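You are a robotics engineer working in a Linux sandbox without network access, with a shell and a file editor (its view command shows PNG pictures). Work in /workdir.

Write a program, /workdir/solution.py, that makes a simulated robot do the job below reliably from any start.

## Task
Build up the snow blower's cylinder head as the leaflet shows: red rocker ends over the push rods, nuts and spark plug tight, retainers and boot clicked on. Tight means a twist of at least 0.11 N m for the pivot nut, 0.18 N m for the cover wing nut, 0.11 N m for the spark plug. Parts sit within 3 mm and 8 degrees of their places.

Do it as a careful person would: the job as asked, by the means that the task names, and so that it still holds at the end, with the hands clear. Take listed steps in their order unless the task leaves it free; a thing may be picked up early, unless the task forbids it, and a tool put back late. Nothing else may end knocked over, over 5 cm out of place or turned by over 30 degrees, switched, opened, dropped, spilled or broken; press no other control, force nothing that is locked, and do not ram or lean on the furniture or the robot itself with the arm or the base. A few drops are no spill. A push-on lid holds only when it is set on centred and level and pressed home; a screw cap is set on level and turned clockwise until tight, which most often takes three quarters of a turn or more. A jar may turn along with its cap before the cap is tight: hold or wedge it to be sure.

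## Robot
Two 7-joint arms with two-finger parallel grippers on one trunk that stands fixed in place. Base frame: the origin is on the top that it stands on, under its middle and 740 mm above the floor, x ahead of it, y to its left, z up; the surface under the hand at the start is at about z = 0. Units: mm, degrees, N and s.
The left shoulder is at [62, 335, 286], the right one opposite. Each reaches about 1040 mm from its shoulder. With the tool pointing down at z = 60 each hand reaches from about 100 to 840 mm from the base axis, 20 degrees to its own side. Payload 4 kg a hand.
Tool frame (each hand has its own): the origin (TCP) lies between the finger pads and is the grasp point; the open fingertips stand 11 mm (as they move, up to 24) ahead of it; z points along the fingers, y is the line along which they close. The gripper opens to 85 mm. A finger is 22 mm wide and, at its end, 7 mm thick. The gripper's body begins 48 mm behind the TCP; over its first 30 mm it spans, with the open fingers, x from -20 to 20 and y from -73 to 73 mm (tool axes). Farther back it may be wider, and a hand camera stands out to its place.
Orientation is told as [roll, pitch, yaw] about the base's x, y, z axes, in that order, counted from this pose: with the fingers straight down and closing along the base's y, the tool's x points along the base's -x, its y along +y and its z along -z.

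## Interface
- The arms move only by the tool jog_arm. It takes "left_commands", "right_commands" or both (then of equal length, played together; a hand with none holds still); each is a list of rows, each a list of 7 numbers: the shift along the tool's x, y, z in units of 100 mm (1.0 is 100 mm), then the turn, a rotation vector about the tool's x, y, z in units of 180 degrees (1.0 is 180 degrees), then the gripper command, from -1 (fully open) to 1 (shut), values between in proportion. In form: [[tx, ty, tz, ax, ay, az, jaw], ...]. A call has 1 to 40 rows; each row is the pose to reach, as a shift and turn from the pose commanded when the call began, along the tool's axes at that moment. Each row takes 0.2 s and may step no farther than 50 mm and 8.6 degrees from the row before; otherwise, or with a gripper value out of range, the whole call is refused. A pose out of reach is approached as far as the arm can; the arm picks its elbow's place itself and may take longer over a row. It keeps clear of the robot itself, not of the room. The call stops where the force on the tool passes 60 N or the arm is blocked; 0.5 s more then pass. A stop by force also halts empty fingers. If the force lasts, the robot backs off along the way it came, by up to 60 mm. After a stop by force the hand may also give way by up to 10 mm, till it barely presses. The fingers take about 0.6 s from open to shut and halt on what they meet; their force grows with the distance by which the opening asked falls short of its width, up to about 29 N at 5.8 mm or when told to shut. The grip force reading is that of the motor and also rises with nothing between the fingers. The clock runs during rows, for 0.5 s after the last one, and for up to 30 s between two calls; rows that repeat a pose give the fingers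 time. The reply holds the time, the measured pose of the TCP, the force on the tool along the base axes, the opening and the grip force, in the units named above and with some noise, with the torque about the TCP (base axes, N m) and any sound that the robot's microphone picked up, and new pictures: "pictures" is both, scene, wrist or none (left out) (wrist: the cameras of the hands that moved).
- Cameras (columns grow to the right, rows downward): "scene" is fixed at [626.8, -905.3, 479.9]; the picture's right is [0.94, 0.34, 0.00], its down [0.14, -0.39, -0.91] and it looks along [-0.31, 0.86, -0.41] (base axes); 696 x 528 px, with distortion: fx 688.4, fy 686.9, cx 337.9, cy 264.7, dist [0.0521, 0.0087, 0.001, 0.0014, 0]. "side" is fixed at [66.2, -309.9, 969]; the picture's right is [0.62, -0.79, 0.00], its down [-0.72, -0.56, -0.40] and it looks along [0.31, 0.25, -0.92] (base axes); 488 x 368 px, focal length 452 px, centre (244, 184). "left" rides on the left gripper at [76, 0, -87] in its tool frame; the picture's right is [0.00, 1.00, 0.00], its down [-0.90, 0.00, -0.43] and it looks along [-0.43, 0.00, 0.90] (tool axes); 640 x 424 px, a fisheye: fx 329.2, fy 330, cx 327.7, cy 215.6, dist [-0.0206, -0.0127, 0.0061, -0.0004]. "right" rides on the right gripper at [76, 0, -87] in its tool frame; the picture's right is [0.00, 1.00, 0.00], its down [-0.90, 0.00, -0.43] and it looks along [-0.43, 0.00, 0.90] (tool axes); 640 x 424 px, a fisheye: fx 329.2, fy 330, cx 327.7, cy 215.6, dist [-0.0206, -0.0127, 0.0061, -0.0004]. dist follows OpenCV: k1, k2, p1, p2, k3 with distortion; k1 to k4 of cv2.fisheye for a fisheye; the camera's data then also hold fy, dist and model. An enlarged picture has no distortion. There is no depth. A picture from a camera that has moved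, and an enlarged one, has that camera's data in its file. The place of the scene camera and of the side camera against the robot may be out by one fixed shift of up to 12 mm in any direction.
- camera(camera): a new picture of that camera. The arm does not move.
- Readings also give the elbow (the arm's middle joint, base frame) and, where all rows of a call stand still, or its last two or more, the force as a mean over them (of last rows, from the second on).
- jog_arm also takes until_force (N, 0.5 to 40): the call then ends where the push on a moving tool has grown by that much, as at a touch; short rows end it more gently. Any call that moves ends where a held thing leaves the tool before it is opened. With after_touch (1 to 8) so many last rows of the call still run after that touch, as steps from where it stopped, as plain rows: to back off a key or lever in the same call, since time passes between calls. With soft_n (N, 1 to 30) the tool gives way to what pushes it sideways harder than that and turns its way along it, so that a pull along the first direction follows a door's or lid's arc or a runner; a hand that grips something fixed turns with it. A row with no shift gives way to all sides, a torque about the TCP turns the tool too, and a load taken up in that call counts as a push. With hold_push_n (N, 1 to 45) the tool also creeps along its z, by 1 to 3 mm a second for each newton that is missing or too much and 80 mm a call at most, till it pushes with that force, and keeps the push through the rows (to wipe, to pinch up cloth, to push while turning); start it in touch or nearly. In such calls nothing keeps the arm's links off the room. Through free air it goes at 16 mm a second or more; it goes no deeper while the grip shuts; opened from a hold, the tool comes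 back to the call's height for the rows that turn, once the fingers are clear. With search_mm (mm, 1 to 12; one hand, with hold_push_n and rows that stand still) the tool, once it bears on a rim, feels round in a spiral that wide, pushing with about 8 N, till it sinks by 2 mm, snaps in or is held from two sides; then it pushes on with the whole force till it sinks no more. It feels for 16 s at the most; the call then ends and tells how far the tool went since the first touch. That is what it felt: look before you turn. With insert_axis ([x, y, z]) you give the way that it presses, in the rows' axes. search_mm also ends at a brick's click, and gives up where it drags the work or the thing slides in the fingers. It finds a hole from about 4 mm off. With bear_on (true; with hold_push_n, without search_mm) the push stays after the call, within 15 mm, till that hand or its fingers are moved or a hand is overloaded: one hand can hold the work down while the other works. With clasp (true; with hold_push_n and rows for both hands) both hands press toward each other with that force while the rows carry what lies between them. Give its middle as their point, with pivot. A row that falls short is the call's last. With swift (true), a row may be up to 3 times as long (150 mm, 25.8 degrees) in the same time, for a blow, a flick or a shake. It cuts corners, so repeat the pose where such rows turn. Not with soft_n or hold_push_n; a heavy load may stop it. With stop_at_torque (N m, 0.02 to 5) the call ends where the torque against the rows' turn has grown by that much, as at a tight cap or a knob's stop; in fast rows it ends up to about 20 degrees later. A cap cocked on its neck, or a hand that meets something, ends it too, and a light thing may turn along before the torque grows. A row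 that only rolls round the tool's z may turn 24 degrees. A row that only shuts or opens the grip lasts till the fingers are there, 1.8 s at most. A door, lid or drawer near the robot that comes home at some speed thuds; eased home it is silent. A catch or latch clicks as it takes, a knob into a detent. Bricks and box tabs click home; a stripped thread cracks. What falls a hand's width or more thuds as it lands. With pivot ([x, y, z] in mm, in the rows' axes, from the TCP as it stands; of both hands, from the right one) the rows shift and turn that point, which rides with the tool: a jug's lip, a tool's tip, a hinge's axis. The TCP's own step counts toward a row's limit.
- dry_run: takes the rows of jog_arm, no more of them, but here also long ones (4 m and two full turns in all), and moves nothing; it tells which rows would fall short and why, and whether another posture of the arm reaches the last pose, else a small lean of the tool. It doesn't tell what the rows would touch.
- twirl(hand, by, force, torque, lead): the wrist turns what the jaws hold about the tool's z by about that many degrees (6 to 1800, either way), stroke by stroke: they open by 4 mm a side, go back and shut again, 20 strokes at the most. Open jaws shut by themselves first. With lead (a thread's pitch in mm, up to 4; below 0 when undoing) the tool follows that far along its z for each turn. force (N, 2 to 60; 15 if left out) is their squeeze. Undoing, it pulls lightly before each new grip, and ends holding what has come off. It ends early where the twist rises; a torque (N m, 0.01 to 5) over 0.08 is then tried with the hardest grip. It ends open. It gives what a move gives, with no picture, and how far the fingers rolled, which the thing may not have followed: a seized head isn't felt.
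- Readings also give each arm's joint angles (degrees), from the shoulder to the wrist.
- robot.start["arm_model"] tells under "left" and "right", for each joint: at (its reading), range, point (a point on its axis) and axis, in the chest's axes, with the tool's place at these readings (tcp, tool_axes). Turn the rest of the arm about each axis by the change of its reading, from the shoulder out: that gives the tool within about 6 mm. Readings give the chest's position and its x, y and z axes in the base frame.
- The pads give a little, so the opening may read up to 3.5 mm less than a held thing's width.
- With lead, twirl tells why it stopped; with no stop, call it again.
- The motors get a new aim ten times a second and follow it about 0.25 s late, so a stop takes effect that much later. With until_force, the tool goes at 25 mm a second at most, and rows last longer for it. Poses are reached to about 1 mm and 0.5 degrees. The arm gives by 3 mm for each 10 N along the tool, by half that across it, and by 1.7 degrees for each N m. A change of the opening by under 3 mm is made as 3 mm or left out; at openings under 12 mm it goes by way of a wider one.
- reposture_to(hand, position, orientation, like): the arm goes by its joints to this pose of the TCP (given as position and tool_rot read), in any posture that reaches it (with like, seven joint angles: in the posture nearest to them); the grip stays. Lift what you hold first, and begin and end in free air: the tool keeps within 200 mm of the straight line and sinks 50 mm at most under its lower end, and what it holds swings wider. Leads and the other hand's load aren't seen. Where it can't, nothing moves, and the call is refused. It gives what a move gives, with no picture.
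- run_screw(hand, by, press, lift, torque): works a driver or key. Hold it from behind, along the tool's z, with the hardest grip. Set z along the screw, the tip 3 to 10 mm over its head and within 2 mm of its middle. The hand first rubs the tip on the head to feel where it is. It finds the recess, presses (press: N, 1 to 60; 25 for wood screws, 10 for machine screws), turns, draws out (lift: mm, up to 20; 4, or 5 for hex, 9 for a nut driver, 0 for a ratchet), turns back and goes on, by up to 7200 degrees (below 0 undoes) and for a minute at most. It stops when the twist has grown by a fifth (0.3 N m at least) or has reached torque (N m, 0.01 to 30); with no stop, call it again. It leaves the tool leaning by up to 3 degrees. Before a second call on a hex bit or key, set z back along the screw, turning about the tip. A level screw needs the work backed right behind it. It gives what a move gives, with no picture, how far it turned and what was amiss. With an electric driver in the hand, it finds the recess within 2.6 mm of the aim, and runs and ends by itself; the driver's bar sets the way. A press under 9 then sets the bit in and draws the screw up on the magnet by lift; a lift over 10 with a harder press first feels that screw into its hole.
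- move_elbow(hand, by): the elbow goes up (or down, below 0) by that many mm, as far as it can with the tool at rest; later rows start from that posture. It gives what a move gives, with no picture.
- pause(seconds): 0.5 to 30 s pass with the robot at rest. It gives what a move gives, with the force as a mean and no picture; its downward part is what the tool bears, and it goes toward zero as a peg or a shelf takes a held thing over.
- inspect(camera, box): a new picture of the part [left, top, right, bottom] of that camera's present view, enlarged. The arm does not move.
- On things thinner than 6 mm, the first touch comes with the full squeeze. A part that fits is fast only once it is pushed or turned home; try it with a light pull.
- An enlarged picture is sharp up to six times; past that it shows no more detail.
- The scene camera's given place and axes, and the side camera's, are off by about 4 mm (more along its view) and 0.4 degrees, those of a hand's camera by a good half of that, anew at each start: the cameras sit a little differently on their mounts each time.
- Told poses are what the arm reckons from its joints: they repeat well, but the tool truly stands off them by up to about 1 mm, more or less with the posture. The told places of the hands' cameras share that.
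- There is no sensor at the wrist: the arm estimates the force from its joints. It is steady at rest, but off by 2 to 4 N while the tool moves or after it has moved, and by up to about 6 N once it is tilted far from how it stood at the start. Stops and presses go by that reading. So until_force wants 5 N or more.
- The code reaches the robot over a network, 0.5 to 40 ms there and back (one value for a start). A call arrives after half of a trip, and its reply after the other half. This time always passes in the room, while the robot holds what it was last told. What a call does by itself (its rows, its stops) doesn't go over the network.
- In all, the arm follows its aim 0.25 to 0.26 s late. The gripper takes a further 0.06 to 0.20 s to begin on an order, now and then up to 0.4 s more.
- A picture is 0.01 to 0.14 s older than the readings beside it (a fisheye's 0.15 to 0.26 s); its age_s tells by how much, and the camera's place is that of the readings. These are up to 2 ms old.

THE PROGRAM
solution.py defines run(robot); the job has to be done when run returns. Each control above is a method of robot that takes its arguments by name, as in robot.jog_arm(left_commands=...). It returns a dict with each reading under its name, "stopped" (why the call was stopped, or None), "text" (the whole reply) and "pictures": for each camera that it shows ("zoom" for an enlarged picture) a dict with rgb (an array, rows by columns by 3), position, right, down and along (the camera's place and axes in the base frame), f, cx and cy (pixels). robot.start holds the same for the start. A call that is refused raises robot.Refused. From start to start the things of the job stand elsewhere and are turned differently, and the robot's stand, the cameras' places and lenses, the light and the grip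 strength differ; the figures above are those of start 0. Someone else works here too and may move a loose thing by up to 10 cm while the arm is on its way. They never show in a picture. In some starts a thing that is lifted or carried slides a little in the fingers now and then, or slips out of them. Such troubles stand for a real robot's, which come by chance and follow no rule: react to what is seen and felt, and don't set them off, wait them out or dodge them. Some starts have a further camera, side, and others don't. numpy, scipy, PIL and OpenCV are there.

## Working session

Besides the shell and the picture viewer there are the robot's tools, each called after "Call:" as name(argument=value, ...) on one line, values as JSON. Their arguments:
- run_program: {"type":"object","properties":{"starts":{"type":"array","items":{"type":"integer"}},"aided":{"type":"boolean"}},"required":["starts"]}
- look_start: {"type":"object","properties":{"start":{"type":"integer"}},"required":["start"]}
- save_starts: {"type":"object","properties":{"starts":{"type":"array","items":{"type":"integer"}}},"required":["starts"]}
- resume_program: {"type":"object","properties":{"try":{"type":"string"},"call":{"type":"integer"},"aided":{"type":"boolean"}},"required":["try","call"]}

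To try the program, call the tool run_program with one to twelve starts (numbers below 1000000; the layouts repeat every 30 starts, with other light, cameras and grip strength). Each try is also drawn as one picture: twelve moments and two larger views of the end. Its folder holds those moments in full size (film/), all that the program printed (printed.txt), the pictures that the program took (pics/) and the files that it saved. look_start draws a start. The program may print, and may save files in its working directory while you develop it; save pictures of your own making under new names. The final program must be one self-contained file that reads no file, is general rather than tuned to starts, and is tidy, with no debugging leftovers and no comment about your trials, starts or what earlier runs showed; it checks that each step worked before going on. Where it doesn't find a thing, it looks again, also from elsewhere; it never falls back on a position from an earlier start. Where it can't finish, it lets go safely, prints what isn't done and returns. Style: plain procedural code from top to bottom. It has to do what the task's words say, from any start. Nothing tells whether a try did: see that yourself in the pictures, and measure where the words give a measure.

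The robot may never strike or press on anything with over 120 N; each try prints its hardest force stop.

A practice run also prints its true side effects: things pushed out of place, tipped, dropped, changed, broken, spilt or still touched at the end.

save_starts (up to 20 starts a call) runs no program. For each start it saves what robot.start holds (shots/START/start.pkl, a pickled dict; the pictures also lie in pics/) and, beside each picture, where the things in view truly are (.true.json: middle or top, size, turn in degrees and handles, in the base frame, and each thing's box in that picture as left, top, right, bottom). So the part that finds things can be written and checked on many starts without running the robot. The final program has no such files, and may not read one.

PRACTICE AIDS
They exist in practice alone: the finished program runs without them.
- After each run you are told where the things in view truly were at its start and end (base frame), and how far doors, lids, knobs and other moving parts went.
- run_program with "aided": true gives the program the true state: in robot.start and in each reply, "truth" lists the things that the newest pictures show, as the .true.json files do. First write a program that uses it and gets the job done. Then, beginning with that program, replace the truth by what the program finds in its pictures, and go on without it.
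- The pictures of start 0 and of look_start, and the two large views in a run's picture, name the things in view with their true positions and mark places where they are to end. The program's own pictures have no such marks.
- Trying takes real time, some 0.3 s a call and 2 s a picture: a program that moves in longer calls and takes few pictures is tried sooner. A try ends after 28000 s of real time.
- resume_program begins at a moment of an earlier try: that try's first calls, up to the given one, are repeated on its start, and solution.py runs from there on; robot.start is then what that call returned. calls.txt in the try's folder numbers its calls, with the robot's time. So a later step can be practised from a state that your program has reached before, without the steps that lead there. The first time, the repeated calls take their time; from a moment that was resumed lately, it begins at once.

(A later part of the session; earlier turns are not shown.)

```bash
cd /workdir; cat src/50_fitting.py src/55_finding.py
```

```text
# --------------------------------------------------------------------------------------
# Fitting a shape's edges to the edges in views
# --------------------------------------------------------------------------------------


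def outline(form, T, view, covers=()):
    """Indices of the shape's edge points that the view shows. Covers are (solids, pose) that may hide them."""
    eye = apply(inv(T), eye_of(view))
    first, second = [((eye - form["points"]) * form[side]).sum(axis=1) > 0 for side in ("n1", "n2")]
    shown = np.flatnonzero((first != second) | (first & form["sharp"]))
    at = pixels(view, apply(T, form["points"][shown]))
    shown = shown[((at > 3) & (at < np.array(view["rgb"].shape[1::-1]) - 4)).all(axis=1)]
    for solids, place in [(form["solids"], T), *covers]:
        to_cover = inv(place)
        shown = shown[~hidden_by(solids, apply(to_cover @ T, form["points"][shown]), apply(to_cover, eye_of(view)))]
    return shown


def edge_evidence(form, T, view, reach, covers=()):
    """For each shown edge point, the strength and offset of the picture's edges across it."""
    shown = outline(form, T, view, covers)
    points = apply(T, form["points"][shown])
    at = pixels(view, points)
    along = unit(pixels(view, points + 0.01 * form["along"][shown] @ T[:3, :3].T) - at)
    across = along[:, ::-1] * (-1, 1)
    steps = np.arange(-reach - 2, reach + 3)
    profile = np.zeros((len(shown), len(steps), 3), np.float32)
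    for aside in (-2, 0, 2) if len(shown) else ():
        probes = (at + aside * along)[:, None] + steps[:, None] * across[:, None]
        profile += cv2.remap(view["smooth"], probes.astype(np.float32), None, cv2.INTER_LINEAR,
                             borderMode=cv2.BORDER_REPLICATE) / 3
    slope = np.linalg.norm(profile[:, 2:] - profile[:, :-2], axis=2) / (profile.mean(axis=(1, 2))[:, None] + 20)
    before, here, after = slope[:, :-2], slope[:, 1:-1], slope[:, 2:]
    return {"points": points, "across": across, "weight": form["weight"][shown], "shown": shown,
            "strength": np.where((here > before) & (here >= after), here ** 2 / (here ** 2 + 0.12 ** 2), 0),
            "offset": steps[2:-2] + np.clip(0.5 * (before - after) / np.minimum(before - 2 * here + after, -1e-9), -0.5, 0.5)}


def edge_motion(view, evidence):
    """How the edge points move across their edges per mm that they move in the camera's axes, and their places."""
    local = apply(inv(view["pose"]), evidence["points"])
    across = evidence["across"]
    return np.c_[across, -(across * local[:, :2]).sum(axis=1) / local[:, 2]] * view["f"] / local[:, 2:], local


def pose_slopes(view, evidence, origin):
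    slopes = edge_motion(view, evidence)[0] @ view["pose"][:3, :3].T
    return np.c_[slopes, np.radians(np.cross(evidence["points"] - origin, slopes))]


def camera_slopes(view, evidence):
    slopes, local = edge_motion(view, evidence)
    return np.c_[-slopes, -np.radians(np.cross(local, slopes))]


def settle(slopes, evidence, reach, firmness, pull):
    """The step that lays the edge points on the picture's edges, with the prior (firmness, pull)."""
    strength, offset, weight = [np.concatenate([e[key] for e in evidence]) for key in ("strength", "offset", "weight")]
    step = np.zeros(slopes.shape[1])
    for width in np.geomspace(reach / 2, max(0.8, reach / 8), 8):
        match = strength * np.exp(-0.5 * ((offset - (slopes @ step)[:, None]) / width) ** 2)
        total = match.sum(axis=1) + 1e-9
        trust = 0.2 * weight * total / (total + 0.25) / width ** 2
        step = np.linalg.solve(slopes.T @ (slopes * trust[:, None]) + firmness,
                               slopes.T @ (trust * (match * offset).sum(axis=1) / total) + firmness @ pull)
    return step


def firmness_of(spread, axes=np.eye(3)):
    """The prior for a pose that may be off by this spread of shift and turn along the axes."""
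    both = np.kron(np.eye(2), axes[:3, :3])
    return both @ np.diag(np.array(spread, float) ** -2) @ both.T


def refine(form, T, views, firmness, reaches=(16, 8, 4), covers=(), guess=None):
    """Moves the pose until the shape's edges lie on the edges in the views."""
    guess = T if guess is None else guess
    for reach in reaches:
        evidence = [edge_evidence(form, T, view, reach, covers) for view in views]
        slopes = np.concatenate([pose_slopes(view, e, T[:3, 3]) for view, e in zip(views, evidence)])
        T = nudged(T, settle(slopes, evidence, reach, firmness, step_between(T, guess)))
    return T


def edge_match(form, T, views, covers=(), width=1.5):
    """The share of the shape's shown edges that the views confirm."""
    confirmed = total = 0
    for view in views:
        e = edge_evidence(form, T, view, int(3 * width), covers)
        confirmed += e["weight"] @ (e["strength"] * np.exp(-0.5 * (e["offset"] / width) ** 2)).max(axis=1)
        total += e["weight"].sum()
    return float(confirmed / (total + 3))


def calibrate(hand, T, views, covers=()):
    """Finds the error of the hand camera's mount from views of the head. Gives the head's pose."""
    guess, slack = T, np.zeros((len(views), 6))
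    firmness = np.diag(np.r_[10, 10, 0.3, 0.06, 0.06, 5, 1.8, 1.8, 3.5, 0.2, 0.2, 0.2,
                             np.tile([0.25] * 3 + [0.04] * 3, len(views))] ** -2)
    for reach in (16, 10, 6, 4, 4):
        posed = [aligned(view, extra) for view, extra in zip(views, slack)]
        evidence = [edge_evidence(SHAPES["head"], T, view, reach, covers) for view in posed]
        rows = []
        for i, (view, e) in enumerate(zip(posed, evidence)):
            own = camera_slopes(view, e)
            rows.append(np.c_[pose_slopes(view, e, T[:3, 3]), own, np.kron(np.eye(len(views))[i], own)])
        step = settle(np.concatenate(rows), evidence, reach, firmness,
                      np.r_[step_between(T, guess), -state["mount"][hand], -slack.ravel()])
        T = nudged(T, step[:6])
        state["mount"][hand] = state["mount"][hand] + step[6:12]
        slack += step[12:].reshape(-1, 6)
    state["slack"] = slack
    return T


# --------------------------------------------------------------------------------------
# Finding parts by their colours and silhouettes
# --------------------------------------------------------------------------------------

WOODEN = ("small board", "large board")


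def soft_step(x):
    return 0.5 + 0.5 * np.tanh(x)


def balanced(view, gain):
    """Brightness, redness and yellowness of each pixel once the camera's colour cast is taken out."""
    red, green, blue = np.log(view["smooth"] * np.float32(gain) + 3).transpose(2, 0, 1)
    return np.exp(green), 100 * (red - green), 100 * (green - blue)


def colour_maps(view):
    """How well each pixel goes with each colour of the parts, from 0 to 1."""
    if "maps" not in view:
        light, redness, yellowness = balanced(view, state["gain"][view["hand"]])
        grey = soft_step((31 - redness - yellowness) / 9)
        gold = soft_step((yellowness - 0.5 * redness - 50) / 8) * soft_step((light - 40) / 12) * soft_step((60 - redness) / 8)
        orange = soft_step((redness - 0.6 * yellowness - 19) / 4) * soft_step((light * np.exp(redness / 100) - 70) / 15)
        view["maps"] = {"dark": np.maximum(grey * soft_step((125 - light) / 35), 0.7 * soft_step((24 - light) / 6)),
                        "steel": (0.5 + 0.5 * grey * np.tanh((light - 50) / 20)) * (1 - gold),
                        "white": np.sqrt(grey) * soft_step((light - 110) / 30), "gold": gold, "orange": orange,
                        "red": orange * soft_step((redness - yellowness - 45) / 15),
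                        "wood": 1 - np.maximum(grey, np.maximum(gold, orange))}
    return view["maps"]


def paint(canvas, points, value):
    if len(points) > 2:
        cv2.fillConvexPoly(canvas, cv2.convexHull(np.int32(np.clip(points, -3e4, 3e4) * 8 + 0.5)), value, shift=3)


def silhouette(view, solids, T, canvas=None):
    canvas = np.zeros(view["rgb"].shape[:2], np.uint8) if canvas is None else canvas
    for body in solids:
        points = apply(T, body["corners"])
        if apply(inv(view["pose"]), points)[:, 2].min() < 20:
            points = apply(T, np.linspace(body["edges"][:, 0], body["edges"][:, 1], 30).reshape(-1, 3))
            points = points[apply(inv(view["pose"]), points)[:, 2] > 20]
        paint(canvas, pixels(view, points), 1)
    return canvas


def unclaimed(view, but=()):
    """The pixels that neither the fingers nor any known thing account for."""
    canvas = silhouette(view, finger_solids(view["gap"], view["gap"]), view["tool"])
    for name, thing in things.items():
        if name not in but and name not in WOODEN:
            silhouette(view, SHAPES[thing["kind"]]["solids"], thing["pose"], canvas)
    return 1 - cv2.dilate(canvas, np.ones((5, 5), np.uint8)).astype(np.float32)


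def sampled(picture, view, points):
    return cv2.remap(picture, pixels(view, points).astype(np.float32), None, cv2.INTER_LINEAR)


def find_sites(views, masks, centre, radius):
    """Places round the centre where something unknown lies, as (middle, half width)."""
    steps = np.arange(-radius, radius + 1, 2.0)
    ground = np.dstack([*np.meshgrid(centre[0] + steps, centre[1] + steps), np.zeros((len(steps),) * 2)])
    found = np.zeros(ground.shape[:2], bool)
    for height in (5, 17):
        seen = sum(sampled(mask, view, ground + Z * height) for view, mask in zip(views, masks))
        foreign = sum(sampled((1 - colour_maps(view)["wood"]) * mask, view, ground + Z * height)
                      for view, mask in zip(views, masks))
        found |= foreign > 0.55 * seen + 0.15
    found = cv2.morphologyEx(found.astype(np.uint8), cv2.MORPH_CLOSE, np.ones((3, 3), np.uint8))
    stats = cv2.connectedComponentsWithStats(found)[2][1:]
    return [(ground[y, x] + (w - 1, h - 1, 12), float(max(w, h)))
            for x, y, w, h, area in sorted(stats, key=lambda row: -row[4]) if area >= 22 and max(w, h) < 110]


def attitudes(kind):
    """The ways in which a part of this kind may be turned."""
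    ups, yaw_step, yaw_span = RESTS[kind]
    round_part = kind in ("spring", "retainer", "nut", "rod", "boot", "plug")
    return np.array([turn(Z * yaw) @ turn_between(unit(up), Z) for up in ups
                     for yaw in range(0, 1 if round_part and abs(up[2]) > 0.99 else yaw_span, yaw_step)])


def leaning(tilts, azimuths=(0,)):
    return [turn(Z * azimuth) @ turn(Y * tilt) @ Z for tilt in tilts for azimuth in (azimuths if tilt % 180 else (0,))]


RESTS = {"spring": (leaning((0, 30, 60, 90)), 20, 360), "retainer": (leaning((0, 25, 45, 65, 90)), 20, 360),
         "nut": (leaning((0, 30, 60, 90)), 20, 360), "rod": (leaning((0, 78, 90)), 6, 360),
         "boot": (leaning((0, 70, 90, 110, 180)), 12, 360), "plug": (leaning((0, 64, 77, 90, 103, 116)), 10, 360),
         "rocker": ([turn(Y * roll) @ turn(X * pitch) @ Z for roll in (0, 90, 180, 270) for pitch in (-16, 0, 16)]
                    + leaning((35,), (0, 180)), 10, 360),
         "wing nut": (leaning((0, 25, 50, 80, 110, 145, 180), range(0, 180, 45)), 20, 360),
         "cover": (leaning((0,)), 6, 180)}


def silhouette_search(kind, site, views, masks, levels=(0, 6, 12)):
    """The poses at the site at which the part's silhouette goes best with the views, with their scores."""
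    form, turns, (middle, extent) = SHAPES[kind], attitudes(kind), site
    scale = max(1.2, form["radius"] / 18)
    half, spread = int(form["radius"] / scale) + 4, max(8.0, extent - form["radius"] / 2)
    colours = sorted({body["colour"] for body in form["solids"]})
    lifts = -(form["corners"] @ turns[:, 2].T).min(axis=0)
    steps = np.arange(-spread, spread + 0.1, max(scale, spread / 14))
    grid = np.stack(np.meshgrid(steps, steps, np.array(levels, float)), axis=-1).reshape(-1, 3)
    places = middle * (1, 1, 0) + grid + lifts[:, None, None] * Z
    centre = places.mean(axis=(0, 1))
    total = np.zeros(places.shape[:2])
    for view, mask in zip(views, masks):
        sight = unit(centre - eye_of(view))
        axes = turn_between(Z, sight)[:, :2]
        distance = norm(centre - eye_of(view))

        def flattened(points):
            return points @ axes / scale / (1 + points @ sight / distance)[..., None]

        offsets = flattened(places - centre)
        wide = int(np.abs(offsets).max()) + 1
        lattice = np.arange(-wide - half, wide + half + 1) * scale
        plane = centre + np.dstack(np.meshgrid(lattice, lattice)) @ axes.T
        crop = np.stack([sampled((2 * colour_maps(view)[colour] - 1) * mask, view, plane) for colour in colours + ["wood"]])
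        patches = np.lib.stride_tricks.sliding_window_view(crop, (len(crop), 2 * half + 1, 2 * half + 1))
        templates = np.zeros((len(turns), *patches.shape[-3:]), np.float32)
        for template, R in zip(templates, turns):
            labels = np.zeros(template.shape[1:], np.uint8)
            for body in sorted(form["solids"], key=lambda body: -body["middle"] @ R.T @ sight):
                paint(labels, 0.94 * flattened(body["corners"] @ R.T) + half, 1 + colours.index(body["colour"]))
            template[:-1] = (labels == np.arange(1, len(crop))[:, None, None]) * (0.6 / np.count_nonzero(labels))
            rim = (cv2.dilate(labels, np.ones((5, 5), np.uint8)) > 0) & (labels == 0)
            template[-1] = rim * (0.4 / rim.sum())
        scores = templates.reshape(len(turns), -1) @ patches.reshape((2 * wide + 1) ** 2, -1).T
        total += np.take_along_axis(scores, (np.round(offsets) + wide).astype(int) @ (1, 2 * wide + 1), axis=1) / len(views)
    return [(total[i].max(), pose(turns[i], places[i, total[i].argmax()])) for i in np.argsort(-total.max(axis=1))]


def silhouette_match(kind, T, views, masks):
    """How well the colours in and round the part's silhouette go with it, from -1 to 1."""
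    sums, weights = np.zeros(2), np.zeros(2)
    for view, mask in zip(views, masks):
        maps = colour_maps(view)
        solids = sorted(SHAPES[kind]["solids"], key=lambda body: -norm(apply(T, body["middle"]) - eye_of(view)))
        labels = np.zeros(mask.shape, np.uint8)
        for i, body in enumerate(solids):
            paint(labels, pixels(view, apply(T, body["corners"])), i + 1)
        per_mm = view["f"] / norm(T[:3, 3] - eye_of(view))
        rim = (cv2.dilate(labels, np.ones((int(3 * per_mm) * 2 + 1,) * 2, np.uint8)) > 0) & (labels == 0)
        for part, region, colour in [(0, labels == i + 1, body["colour"]) for i, body in enumerate(solids)] + [(1, rim, "wood")]:
            sums[part] += (2 * maps[colour][region] - 1) @ mask[region] / per_mm ** 2
            weights[part] += (0.15 + 0.85 * mask[region]).sum() / per_mm ** 2
    return float(sums / (weights + 5) @ (0.6, 0.4))


def same_attitude(kind, A, B):
    if kind in ("rocker", "wing nut", "cover"):
        twins = (B,) if kind == "rocker" else (B, B @ upright(0, 0, 0, 180))
        return min(norm(step_between(A, twin)[3:]) for twin in twins) < 24
    apart = angle(A[:3, 2], B[:3, 2])
    return (apart if kind in ("boot", "plug") else min(apart, 180 - apart)) < 24


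def covers_in(views, but=()):
    return [(SHAPES[thing["kind"]]["solids"], thing["pose"]) for name, thing in things.items()
            if name not in but and thing["kind"] in ("head", "cover", "trunk", "leaflet")]


def lowest(kind, T):
    return float(apply(T, SHAPES[kind]["corners"])[:, 2].min())


def laid_flat(kind, T):
    """The nearest pose in which the part rests flat on the bench or a board, if there is one close by."""
    up = T[2, :3]
    rests = {"rocker": (Z, X, -X), "plug": (Z,), "wing nut": (Z, -Z), "cover": (Z,)}.get(kind, (Z, -Z, unit(up * (1, 1, 0))))
    rest = max(rests, key=lambda rest: rest @ up)
    if angle(rest, up) > 16:
        return None
    flat = pose(T[:3, :3] @ turn_between(rest, up), T[:3, 3])
    level = min((0, 11.8), key=lambda level: abs(level - lowest(kind, flat)))
    return shifted(flat, Z * (level - lowest(kind, flat))) if abs(level - lowest(kind, flat)) < 6.5 else None


def fitted(kind, T, views, masks, covers):
    """The pose refined on the edges, and how sure it is that the part lies there, from about 0 to 1."""
    form = SHAPES[kind]
    per_mm = min(view["f"] / norm(T[:3, 3] - eye_of(view)) for view in views)
    reaches = [max(3, int(mm * per_mm)) for mm in ((12, 6, 3, 2) if kind == "cover" else (4, 2, 0.8))]
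    poses = [(0, refine(form, T, views, firmness_of((4, 4, 4, 12, 12, 12)), reaches, covers))]
    for flat in filter(lambda flat: flat is not None, (laid_flat(kind, T), laid_flat(kind, poses[0][1]))):
        poses.append((0.05, refine(form, flat, views, firmness_of((4, 4, 0.4, 0.1, 0.1, 12)), reaches, covers)))
    return max([(0.5 * silhouette_match(kind, T, views, masks) + 0.6 * edge_match(form, T, views, covers, max(1.0, 0.25 * per_mm))
                 + bonus + 0.05 * min(0.0, lowest(kind, T) + 1.5), T) for bonus, T in poses], key=lambda fit: fit[0])


def identify(site, kinds, views, masks, but=(), tries=4):
    """For each likely kind, the best fit at the site as (sureness, kind, pose)."""
    probes = (site[0] + np.array([(0, 0, 0), (9, 0, 0), (-9, 0, 0), (0, 9, 0), (0, -9, 0)]))[None]
    clear = [i for i, (view, mask) in enumerate(zip(views, masks)) if sampled(mask, view, probes).mean() > 0.5]
    if not clear:
        return []
    views, masks = [views[i] for i in clear], [masks[i] for i in clear]
    ranked = {kind: silhouette_search(kind, site, views, masks) for kind in kinds
              if SHAPES[kind]["radius"] < 2.3 * site[1] + 8 and (kind == "cover" or site[1] < 75 or "cover" not in kinds)}
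    least = max([0.1] + [poses[0][0] - 0.25 for poses in ranked.values()])
    results = []
    for kind, poses in ranked.items():
        starts = []
        for score, T in poses:
            if score > least and len(starts) < tries and not any(same_attitude(kind, T, start) for start in starts):
                starts.append(T)
        starts += [T for score, T in poses if score > least and T[2, 2] > 0.999 and not any(T is start for start in starts)][:1]
        if kind == "plug":
            starts = [T @ upright(0, 0, 0, spin) for T in starts[:2] for spin in (0, 20, 40)]
        if kind in ("nut", "boot"):
            starts += [T @ pose(turn(X * 180)) for T in starts]
        fits = [fitted(kind, T, views, masks, covers_in(views, but)) for T in starts]
        if fits:
            sureness, T = max(fits, key=lambda fit: fit[0])
            results.append((sureness, kind, T))
    return sorted(results, key=lambda result: -result[0])
```

```bash
cd /workdir; cat src/60_planning.py src/70_handling.py
```

```text
# --------------------------------------------------------------------------------------
# Planning a move: a grasp, and where the part goes with it (to its seat, or down again on the bench)
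# --------------------------------------------------------------------------------------

ROUND = ("spring", "retainer", "rod", "nut", "plug", "boot")
REVERSIBLE = ("spring", "retainer", "rod", "nut")

# Where the pads may bear: the closing axis (None: any across z), the width, the two ends of the
# line of contact, and whether the part can be fitted in that grip.
GRIPS = {
    "spring": [(None, 20, -10 * Z, 10 * Z, True), (Z, 22, -8 * X, 8 * X, False), (Z, 22, -8 * Y, 8 * Y, False)],
    "retainer": [(None, 22, -3.5 * Z, 3.5 * Z, True), (Z, 8, -9 * X, 9 * X, False), (Z, 8, -9 * Y, 9 * Y, False)],
    "rod": [(None, 6, 12 * Z, 31 * Z, True)],
    "rocker": [(X, 12, (0, 19, -2.5), (0, 35, -2.5), True), (X, 10, (0, -19, -3.5), (0, -35, -4.5), True),
               (X, 13.7, (0, -11, -1), (0, 11, -1), False), (Z, 11, (0, -11, -1), (0, 11, -1), False),
               (Y, 72, (-4.5, 0, -4.2), (4.5, 0, -4.2), False)],
    "nut": [(None, 16.6, -6 * Z, 6 * Z, True), (Z, 13, -7 * X, 7 * X, False), (Z, 13, -7 * Y, 7 * Y, False)],
    "plug": [(None, 12, -3 * Z, 20 * Z, True)],
    "cover": [(None, 29.6, 28 * Z, 39 * Z, True)],
    "wing nut": [(Y, 16, -8.5 * Z, 0.5 * Z, True), (X, 37.4, 1 * Z, 8 * Z, True)],
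    "boot": [(None, 20, -8 * Z, 16 * Z, True)],
}
LEAN = {"retainer": 35, "nut": 24, "spring": 14, "rocker": 20, "wing nut": 10}   # a part rights itself from this lean
FIT_TILT = {"rod": 50}     # how far the tool may stand off the part's axis while the part is fitted
PAD_PLACES = np.array([(across, depth) for across in (0, -4, 4, -8, 8) for depth in (-6, -3, -1.5, 0, 1.5, 3, 5, 8)])
KNOWN_GRASPS = {}


def closing_axes(axis, P):
    """The directions in the part's frame along which the fingers might close."""
    if axis is not None:
        return [axis, -axis]
    level = np.cross(P[2, :3], Z)
    level = unit(level) if norm(level) > 0.15 else X
    return [turn(Z * azimuth) @ level for azimuth in range(0, 360, 15)]


def grasps(kind, P):
    """Grasps of a part at the pose P, the firmest first. Their pose is the tool's, in the part's frame."""
    key = (kind, *P[2].round(3))
    if key not in KNOWN_GRASPS:
        KNOWN_GRASPS[key] = sorted(list_grasps(kind, P), key=lambda grasp: -grasp["merit"])
    return KNOWN_GRASPS[key]


def list_grasps(kind, P):
    found = []
    for axis, width, one_end, other_end, fits in GRIPS[kind]:
        line = np.linspace(one_end, other_end, 21)
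        tips = np.array([(x, y * (width / 2 + 13), fingertip(width)) for x in (-11, 11) for y in (-1, 1)])
        for y in closing_axes(axis, P):
            if abs(y @ P[2, :3]) > 0.72:
                continue
            down = -Z if abs(y[2]) < 0.5 else unit(y * (y @ P[2, :3]) - P[2, :3])
            for swing in np.arange(-180, 180, 7.5):
                z = turn(y * swing) @ down
                tilt = angle(z, -P[2, :3])
                if tilt > 57:
                    continue
                R = np.column_stack([np.cross(y, z), y, z])
                middles = np.c_[PAD_PLACES[:, 0], 0 * PAD_PLACES[:, 0], fingertip(width) - PAD_PLACES[:, 1]]
                on_pad = middles[:, None] + (line - line[10]) @ R
                covered = ((np.abs(on_pad[..., 0]) < 10.5) & (on_pad[..., 2] < fingertip(width) - 0.8)).mean(axis=1)
                length = covered * norm(line[-1] - line[0])
                origins = line[10] - middles @ R.T
                low = apply(P, origins)[:, 2] + (tips @ R.T @ P[2, :3]).min()
                family = (width, *np.round(R, 2).ravel())
                for i in np.flatnonzero((length > 3.9) & (low > 0.9)):
                    merit = (min(length[i], 11) * 0.5 + 2 * covered[i] - 0.2 * abs(PAD_PLACES[i, 0]) - (tilt / 30) ** 2
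                             - 4 * abs(y @ P[2, :3]) - 0.05 * abs(PAD_PLACES[i, 1] - 3))
                    found.append({"pose": pose(R, origins[i]), "width": width, "fits": fits, "merit": merit,
                                  "family": family, "off axis": angle(z, -Z)})
    return found


def access(hand, T, width, cloud, sideways=True):
    """How the hand gets to the pose T from above: the room there, the fingers' opening and the poses on the way down."""
    near = cloud[np.linalg.norm(cloud - T[:3, 3], axis=1) < 125]
    room, opening = max([(min(finger_clearance(T, width, opening, near), 4) + 0.1 * (opening - width), opening)
                         for opening in (min(OPEN, width + 12), width + 7)])
    room -= 0.1 * (opening - width)
    if room < 0.8 or palm_clearance(T, cloud) < 6:
        return None
    for back in (0, 50, 110) if sideways and T[2, 2] > -0.98 else (0,):
        raised = shifted(T, Z * 12)
        turn_up = shifted(raised, -T[:3, 2] * back)
        way = straight(T, raised, 6) + straight(raised, turn_up, 17)
        way += straight(turn_up, shifted(turn_up, Z * max(20, CRUISE - turn_up[2, 3])), 20)
        if all(finger_clearance(A, width, opening, cloud) > min(room - 0.3, 3) and palm_clearance(A, cloud) > 6
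               and reach_margin(hand, A) > -2 for A in way):
            return {"room": room, "opening": opening,
                    "way": [shifted(turn_up, Z * max(0, 33 - back)), raised, T]}
    return None


def within_reach(hand, T):
    return reach_margin(hand, T) > 3 and arm_clearance(hand, T) > 0


def seat_for(hand, name, grasp, seats):
    """The best way to bring the part to one of its seats in this grasp."""
    kind = things[name]["kind"]
    flip = pose(turn(X * 180)) if kind in REVERSIBLE and grasp["pose"][2, 2] > 0 else np.eye(4)
    if not grasp["fits"] or angle((flip @ grasp["pose"])[:3, 2], -Z) > FIT_TILT.get(kind, 0) + grasp.get("slack", 0.5):
        return None
    cloud = obstacles([name], seats[0][:3, 3], 260)
    options = []
    for seat in seats:
        T = seat @ flip @ grasp["pose"]
        if within_reach(hand, T) and finger_clearance(T, grasp["width"], grasp["width"] + 7, cloud) > 0.8:
            options.append((min(finger_clearance(T, grasp["width"], grasp["width"] + 12, cloud), 5)
                            + min(reach_margin(hand, T), 25) / 8 - abs(roll_of(hand, T)) / 90, seat @ flip, T))
    for _, seat, T in sorted(options, key=lambda option: -option[0]):
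        entry = access(hand, T, grasp["width"], cloud, sideways=False)
        if entry:
            return {**entry, "pose": seat, "seated": True}
    return None


def free_spots(name):
    """Open, level places on the bench or the boards where the part can be set down, the best first."""
    grid = apply(state["bench"], [(x, y, 0) for x in range(-130, 620, 20) for y in range(-190, 130, 20)])
    cloud = obstacles([name])
    level, room = np.zeros(len(grid)), cKDTree(cloud[cloud[:, 2] > 14, :2]).query(grid[:, :2])[0]
    for board in WOODEN:
        beyond = np.abs(apply(inv(things[board]["pose"]), grid)[:, :2]) - SHAPES[board]["corners"][:, :2].max(axis=0)
        level[beyond.max(axis=1) < 0] = 11.8
        room = np.minimum(room, np.where(beyond.max(axis=1) < 0, -2.2 * beyond.max(axis=1), beyond.max(axis=1) + 5))
    low_parts = [thing["pose"][:2, 3] for other_name, thing in things.items() if other_name != name]
    room = np.minimum(room, cKDTree(low_parts).query(grid[:, :2])[0] - 10)
    grid[:, 2] = level
    tall = cKDTree(cloud[cloud[:, 2] > 85, :2]).query(grid[:, :2])[0]
    merit = (np.minimum(room, 65) + np.minimum(tall, 170) / 4
             - np.linalg.norm(grid - things[name]["pose"][:3, 3], axis=1) / 15)
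    spots = []
    for i in np.argsort(-merit):
        if room[i] > max(34, SHAPES[things[name]["kind"]]["radius"] + 8) and all(norm(grid[i] - spot) > 70 for spot in spots):
            spots.append(grid[i])
    return spots[:7]


def rests_for(kind, grasp, upright_only):
    """Poses over the origin in which the part can be let go from this grasp, each with the pose it then settles in."""
    y, z = grasp["pose"][:3, 1], grasp["pose"][:3, 2]
    ups = [Z, -Z] if kind in REVERSIBLE else [Z]
    if not upright_only:
        ups += {"rocker": [X, -X], "wing nut": [Y, -Y], "cover": []}.get(
            kind, [unit(-z * (1, 1, 0))] if abs(z[2]) < 0.99 else [])
    rests = []
    for up in ups:
        if kind == "rod" and abs(up[2]) > 0.5 or angle(up, -z) > 57 + LEAN.get(kind, 0):
            continue
        lean = min(LEAN.get(kind, 0), max(0, angle(up, -z) - 30))
        held, settled = [pose(turn_between(u, Z)) for u in (turn(unit(np.cross(up, -z)) * lean) @ up, up)]
        held, settled = [shifted(P, -Z * lowest(kind, P)) for P in (held, settled)]
        low = apply(held @ grasp["pose"], finger_hull(grasp["width"], grasp["width"] + 7)["corners"])[:, 2].min()
        if 1.3 - low < (2.5 if kind in LEAN else 0.3):
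            rests.append((shifted(held, Z * max(0, 1.3 - low)), settled))
    return rests


def rest_for(hand, name, grasp, seats, moves, memo):
    """A way to set the part down from this grasp, so that this many more moves bring it to its seat."""
    kind = things[name]["kind"]
    for held, settled in rests_for(kind, grasp, moves == 1 and kind != "rod"):
        for number, spot in enumerate(memo["spots"]):
            places = [upright(*spot, yaw) for yaw in range(0, 360, 20)]
            places = [place for place in places if within_reach(hand, place @ held @ grasp["pose"])]
            for place in sorted(places, key=lambda place: -min(reach_margin(hand, place @ held @ grasp["pose"]), 25)
                                + abs(roll_of(hand, place @ held @ grasp["pose"])) / 10):
                P = place @ settled
                key = (number, moves, *np.round(P[:3, 2] * 2), *np.round(P[:3, 1] * 2 * (kind not in ROUND)))
                entry = memo.get(key, True) and access(hand, place @ held @ grasp["pose"], grasp["width"],
                                                       obstacles([name], spot))
                if entry and key not in memo:
                    memo[key] = any(move_by(either, name, P, seats, moves, memo, 1) for either in (hand, other(hand)))
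                if entry and memo[key]:
                    return {**entry, "pose": place @ held, "settled": P, "seated": False}
    return None


def move_by(hand, name, P, seats, moves, memo, choices=6):
    """The first of this many moves that bring the part from the pose P to its seat."""
    kind = things[name]["kind"]
    cloud = obstacles([name], P[:3, 3])
    own = SHAPES[kind]["cloud"]
    best, tried = None, {}
    for grasp in grasps(kind, P):
        G, width = grasp["pose"], grasp["width"]
        if best and (grasp["merit"] + 3.3 < best["merit"] or choices == 0):
            break
        off_axis = min(grasp["off axis"], 180 - grasp["off axis"]) if kind in REVERSIBLE else grasp["off axis"]
        if moves == 1 and (not grasp["fits"] or off_axis > FIT_TILT.get(kind, 0) + 0.5) or tried.get(grasp["family"], 0) > 3:
            continue
        if moves > 1 and not rests_for(kind, grasp, moves == 2 and kind != "rod"):
            continue
        if grasp["family"] not in tried:
            tried[grasp["family"]] = 0 if within_reach(hand, P @ G) and palm_clearance(P @ G, cloud) > 0 else 9
        if tried[grasp["family"]] == 9 or best and grasp["merit"] + 3.3 - abs(roll_of(hand, P @ G)) / 150 < best["merit"]:
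            continue
        pick = access(hand, P @ G, width, cloud)
        if not pick or hull_distance(finger_hull(pick["opening"], pick["opening"]), apply(inv(G), own)) < 1.5:
            continue
        merit = grasp["merit"] + min(pick["room"], 3.5) - abs(roll_of(hand, P @ G)) / 150
        if best and merit <= best["merit"]:
            continue
        place = seat_for(hand, name, grasp, seats) if moves == 1 else rest_for(hand, name, grasp, seats, moves - 1, memo)
        tried[grasp["family"]] += 1
        if place:
            best, choices = {"hand": hand, "grasp": grasp, "pick": pick, "place": place, "merit": merit, "moves": moves}, choices - 1
    return best


def plan_move(name, seats, hands):
    memo = {"spots": free_spots(name)}
    for moves in (1, 2, 3):
        for hand in hands:
            plan = move_by(hand, name, things[name]["pose"], seats, moves, memo)
            if plan:
                return plan
    return None


# Each step of the job: the part's kind, and its middle's place on the head once it is fitted.
STEPS = ([("spring", (x, VALVE_Y, DECK + 11)) for x in VALVES_X] + [("retainer", (x, VALVE_Y, DECK + 26)) for x in VALVES_X]
         + [("rod", (x, ROD_Y, 53.2)) for x in VALVES_X] + [("rocker", (x, 0, SEAT + 6.5)) for x in VALVES_X]
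         + [("nut", (x, 0, SEAT + 17.5)) for x in VALVES_X]
         + [("plug", (*PLUG_HOLE, BOSS_TOP + 16.8)), ("cover", (*CENTRE_STUD, DECK + 39.3)),
            ("wing nut", (*CENTRE_STUD, DECK + 78.6 + 9.1)), ("boot", (*PLUG_HOLE, 90))])


def seats_of(kind, place):
    lift = 9 if kind in ("nut", "wing nut", "plug") else 0
    yaws = {"rocker": (0,), "cover": (0, 180)}.get(kind, range(0, 360, 15))
    return [things["head"]["pose"] @ upright(place[0], place[1], place[2] + lift, yaw) for yaw in yaws]


# --------------------------------------------------------------------------------------
# Looking closely, picking up and setting down
# --------------------------------------------------------------------------------------

LEVEL = (4, 4, 1.0, 0.1, 0.1, 3)    # how far the pose of a thing that stands flat on the bench may be off


def look_at(hand, target, radius, distance, count=2, but=()):
    candidates = viewpoints(hand, target, distance, (-12, 0, 14, 28), but)
    return [look_from(hand, T, target, radius) for T in pick_viewpoints(hand, target, candidates, count, 35)]


def examine(hand, name):
    """Looks at a loose part from close by and renews its pose."""
    thing = things[name]
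    size, middle = SHAPES[thing["kind"]]["radius"], thing["pose"][:3, 3]
    views = look_at(hand, middle, max(35, 1.2 * size + 8), 180 + size, but=[name])
    masks = [unclaimed(view, [name]) for view in views]
    if thing["kind"] == "rod":
        sureness, T = fitted("rod", thing["pose"], views, masks, [])
    else:
        fits = identify((middle, size / 2 + 8), [thing["kind"]], views, masks, [name])
        sureness, _, T = fits[0] if fits else (0, None, None)
    log("examine", name, round(sureness, 2), T is None or (T[:3, 3], T[:3, 2]), fit=T is not None and (thing["kind"], T, views, ()))
    if sureness < 0.45:
        raise Trouble("the %s is not where it was seen" % name)
    thing.update(pose=T, views=views)


def fingers_in(view):
    return [(finger_solids(view["gap"], view["gap"]), view["tool"])]


def mounted(but=()):
    return [(SHAPES[thing["kind"]]["solids"], thing["pose"]) for name, thing in things.items()
            if "seat" in thing and name not in but]


def held_pose(hand):
    return tool_pose(hand) @ state["grip"]


def look_in_hand(hand, spread=1.0):
    """Renews the held part's pose in the hand. Tells how well the view confirms it."""
    form = SHAPES[things[state["held"][hand]]["kind"]]
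    view = snap(hand, held_pose(hand)[:3, 3], form["radius"] + 10)
    per_mm = view["f"] / norm(held_pose(hand)[:3, 3] - eye_of(view))
    firmness = firmness_of(np.array((1.5, 0.5, 1.5, 1, 4, 2)) * spread, view["tool"])
    T = refine(form, held_pose(hand), [view], firmness, [int(mm * per_mm) + 2 for mm in (3, 1.5, 0.6)], fingers_in(view))
    match = edge_match(form, T, [view], fingers_in(view), max(1.0, 0.2 * per_mm))
    log("in hand", round(match, 2), step_between(state["grip"], inv(view["tool"]) @ T), fit=(things[state["held"][hand]]["kind"], T, [view], fingers_in(view)))
    state["grip"] = inv(view["tool"]) @ T
    return match


def pick_up(name, plan):
    hand, thing, grasp = plan["hand"], things[name], plan["grasp"]
    form, planned = SHAPES[thing["kind"]], thing["pose"]
    state["opening"][hand] = plan["pick"]["opening"]
    travel(hand, plan["pick"]["way"][0])
    view = snap(hand, planned[:3, 3], form["radius"] + 12)
    per_mm = view["f"] / norm(planned[:3, 3] - eye_of(view))
    covers = fingers_in(view) + covers_in([view], [name])
    T = refine(form, planned, [view], firmness_of((1.5, 1.5, 0.4, 0.5, 0.5, 1)), [int(mm * per_mm) + 2 for mm in (2, 0.8)], covers)
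    match = edge_match(form, T, [view], covers, max(1.0, 0.2 * per_mm))
    log("standoff", round(match, 2), step_between(planned, T), fit=(thing["kind"], T, [view], covers))
    thing["pose"] = T
    raised, goal = [shifted(A, T[:3, 3] - planned[:3, 3]) for A in plan["pick"]["way"][1:]]
    glide(hand, raised, 15)
    glide(hand, goal, 6, 1, until_force=9)
    state["grip"] = inv(tool_pose(hand)) @ T
    state["grip"][1, 3] *= thing["kind"] not in ROUND
    set_opening(hand, 0)
    log("gap", finger_gap(hand), grasp["width"])
    if not -(9 if thing["kind"] == "boot" else 4) < finger_gap(hand) - grasp["width"] < 2:
        raise Trouble("the %s was missed" % name)
    state["held"][hand] = name
    top = shifted(plan["pick"]["way"][0], Z * (20 if thing["kind"] == "rod" else 0))
    follow(hand, straight(goal, raised, 6) + straight(raised, top, 15))


def hang(hand):
    """How far the held part may reach below the fingers."""
    form = SHAPES[things[state["held"][hand]]["kind"]]
    return float(max(0, np.linalg.norm(apply(state["grip"], form["corners"]), axis=1).max() - 15))


def let_go(hand, opening, rise):
    name = state["held"][hand]
    things[name]["pose"] = held_pose(hand)
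    set_opening(hand, opening)
    state["held"][hand] = None
    here = tool_pose(hand)
    follow(hand, straight(here, shifted(here, Z * 12), 6) + straight(shifted(here, Z * 12), shifted(here, Z * rise), 25))


def set_down(name, plan):
    hand, place = plan["hand"], plan["place"]
    goal = place["way"][-1]
    travel(hand, shifted(goal, Z * 45), hang(hand))
    look_in_hand(hand)
    goal = shifted(goal, Z * (lowest(things[name]["kind"], place["pose"]) - lowest(things[name]["kind"], goal @ state["grip"])))
    glide(hand, shifted(goal, Z * 6), 15)
    glide(hand, shifted(goal, -Z * 0.5), 2.5, 1, until_force=6)
    let_go(hand, place["opening"], 50)
    things[name]["pose"] = pose(place["settled"], (*things[name]["pose"][:2, 3], place["settled"][2, 3]))


def move_head(T):
    for thing in things.values():
        if "seat" in thing:
            thing["pose"] = T @ thing["seat"]
    things["head"]["pose"] = T


def look_at_head(hand, target):
    """Renews the head's pose from where the hand stands. Tells how well the view confirms it."""
    view = snap(hand, target, 120)
    covers = fingers_in(view) + mounted()
    if state["held"][hand]:
        covers.append((SHAPES[things[state["held"][hand]]["kind"]]["solids"], held_pose(hand)))
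    T = refine(SHAPES["head"], things["head"]["pose"], [view], firmness_of(LEVEL), (12, 6, 3), covers)
    match = edge_match(SHAPES["head"], T, [view], covers)
    log("head", round(match, 2), step_between(things["head"]["pose"], T), fit=("head", T, [view], covers))
    move_head(T)
    return match


def aim_for(hand, seat):
    """The tool pose that brings the held part to the seat, turning a round part no more than needed."""
    goal = things["head"]["pose"] @ seat
    if things[state["held"][hand]]["kind"] in ROUND:
        now = tool_pose(hand) @ state["grip"]
        goal = pose(turn_between(now[:3, 2], goal[:3, 2]) @ now[:3, :3], goal[:3, 3])
    return goal @ inv(state["grip"])


ENTRY = {"spring": 34, "retainer": 12, "rod": 32, "rocker": 23, "nut": 2, "plug": 5, "cover": 20, "wing nut": 5, "boot": 30}


def bring_over(name, plan):
    """Carries the held part over its seat and lines it up. Gives the seat."""
    hand, kind = plan["hand"], things[name]["kind"]
    seat = inv(things["head"]["pose"]) @ plan["place"]["pose"]
    travel(hand, shifted(plan["place"]["way"][-1], Z * (ENTRY[kind] + 12)), hang(hand))
    look_in_hand(hand)
    look_at_head(hand, apply(things["head"]["pose"], (seat[0, 3], seat[1, 3], DECK + 10)))
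    glide(hand, shifted(aim_for(hand, seat), Z * (ENTRY[kind] + 3)), 6, 1)
    return seat


def height_over(hand, seat):
    return float(apply(inv(things["head"]["pose"]), held_pose(hand)[:3, 3])[2] - seat[2, 3])


def lower_in(hand, seat, rest):
    """Lowers the held part until it rests this high over its seat, feeling for the way in if it lands on a rim."""
    glide(hand, shifted(aim_for(hand, seat), Z * (rest - 2.5)), 2.5, 1, until_force=7)
    log("landed", height_over(hand, seat))
    if height_over(hand, seat) > rest + 1.5:
        follow(hand, [tool_pose(hand)] * 3, hold_push_n=8, search_mm=3)
        log("searched", height_over(hand, seat))


def stroke(hand, T, start, end, opening, pace=24, **stop):
    """Grips, turns from one angle to another about the z axis of the pose T, and lets go. Gives the twist at the end."""
    def way(a, b, pace):
        return [T @ upright(0, 0, 0, roll) for roll in np.linspace(a, b, int(np.ceil(abs(b - a) / pace)) + 1)]

    now = start + wrap(yaw_of(inv(T) @ tool_pose(hand)) - start - 90) + 90
    follow(hand, way(now, start, 24))
    state["opening"][hand] = 0
    rolls = np.linspace(0, end - start, int(np.ceil((end - start) / pace)) + 1).tolist()
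    control("jog_arm", **{hand + "_commands": [[0, 0, 0, 0, 0, roll / 180, 1] for roll in rolls + rolls[-1:]]}, **stop)
    loaded, gap = state["reading"][hand + "_torque"][2], finger_gap(hand)
    set_opening(hand, opening)
    log("stroke", start, end, round(yaw_of(inv(T) @ tool_pose(hand))), gap, round(loaded - state["reading"][hand + "_torque"][2], 2))
    return loaded - state["reading"][hand + "_torque"][2]
```

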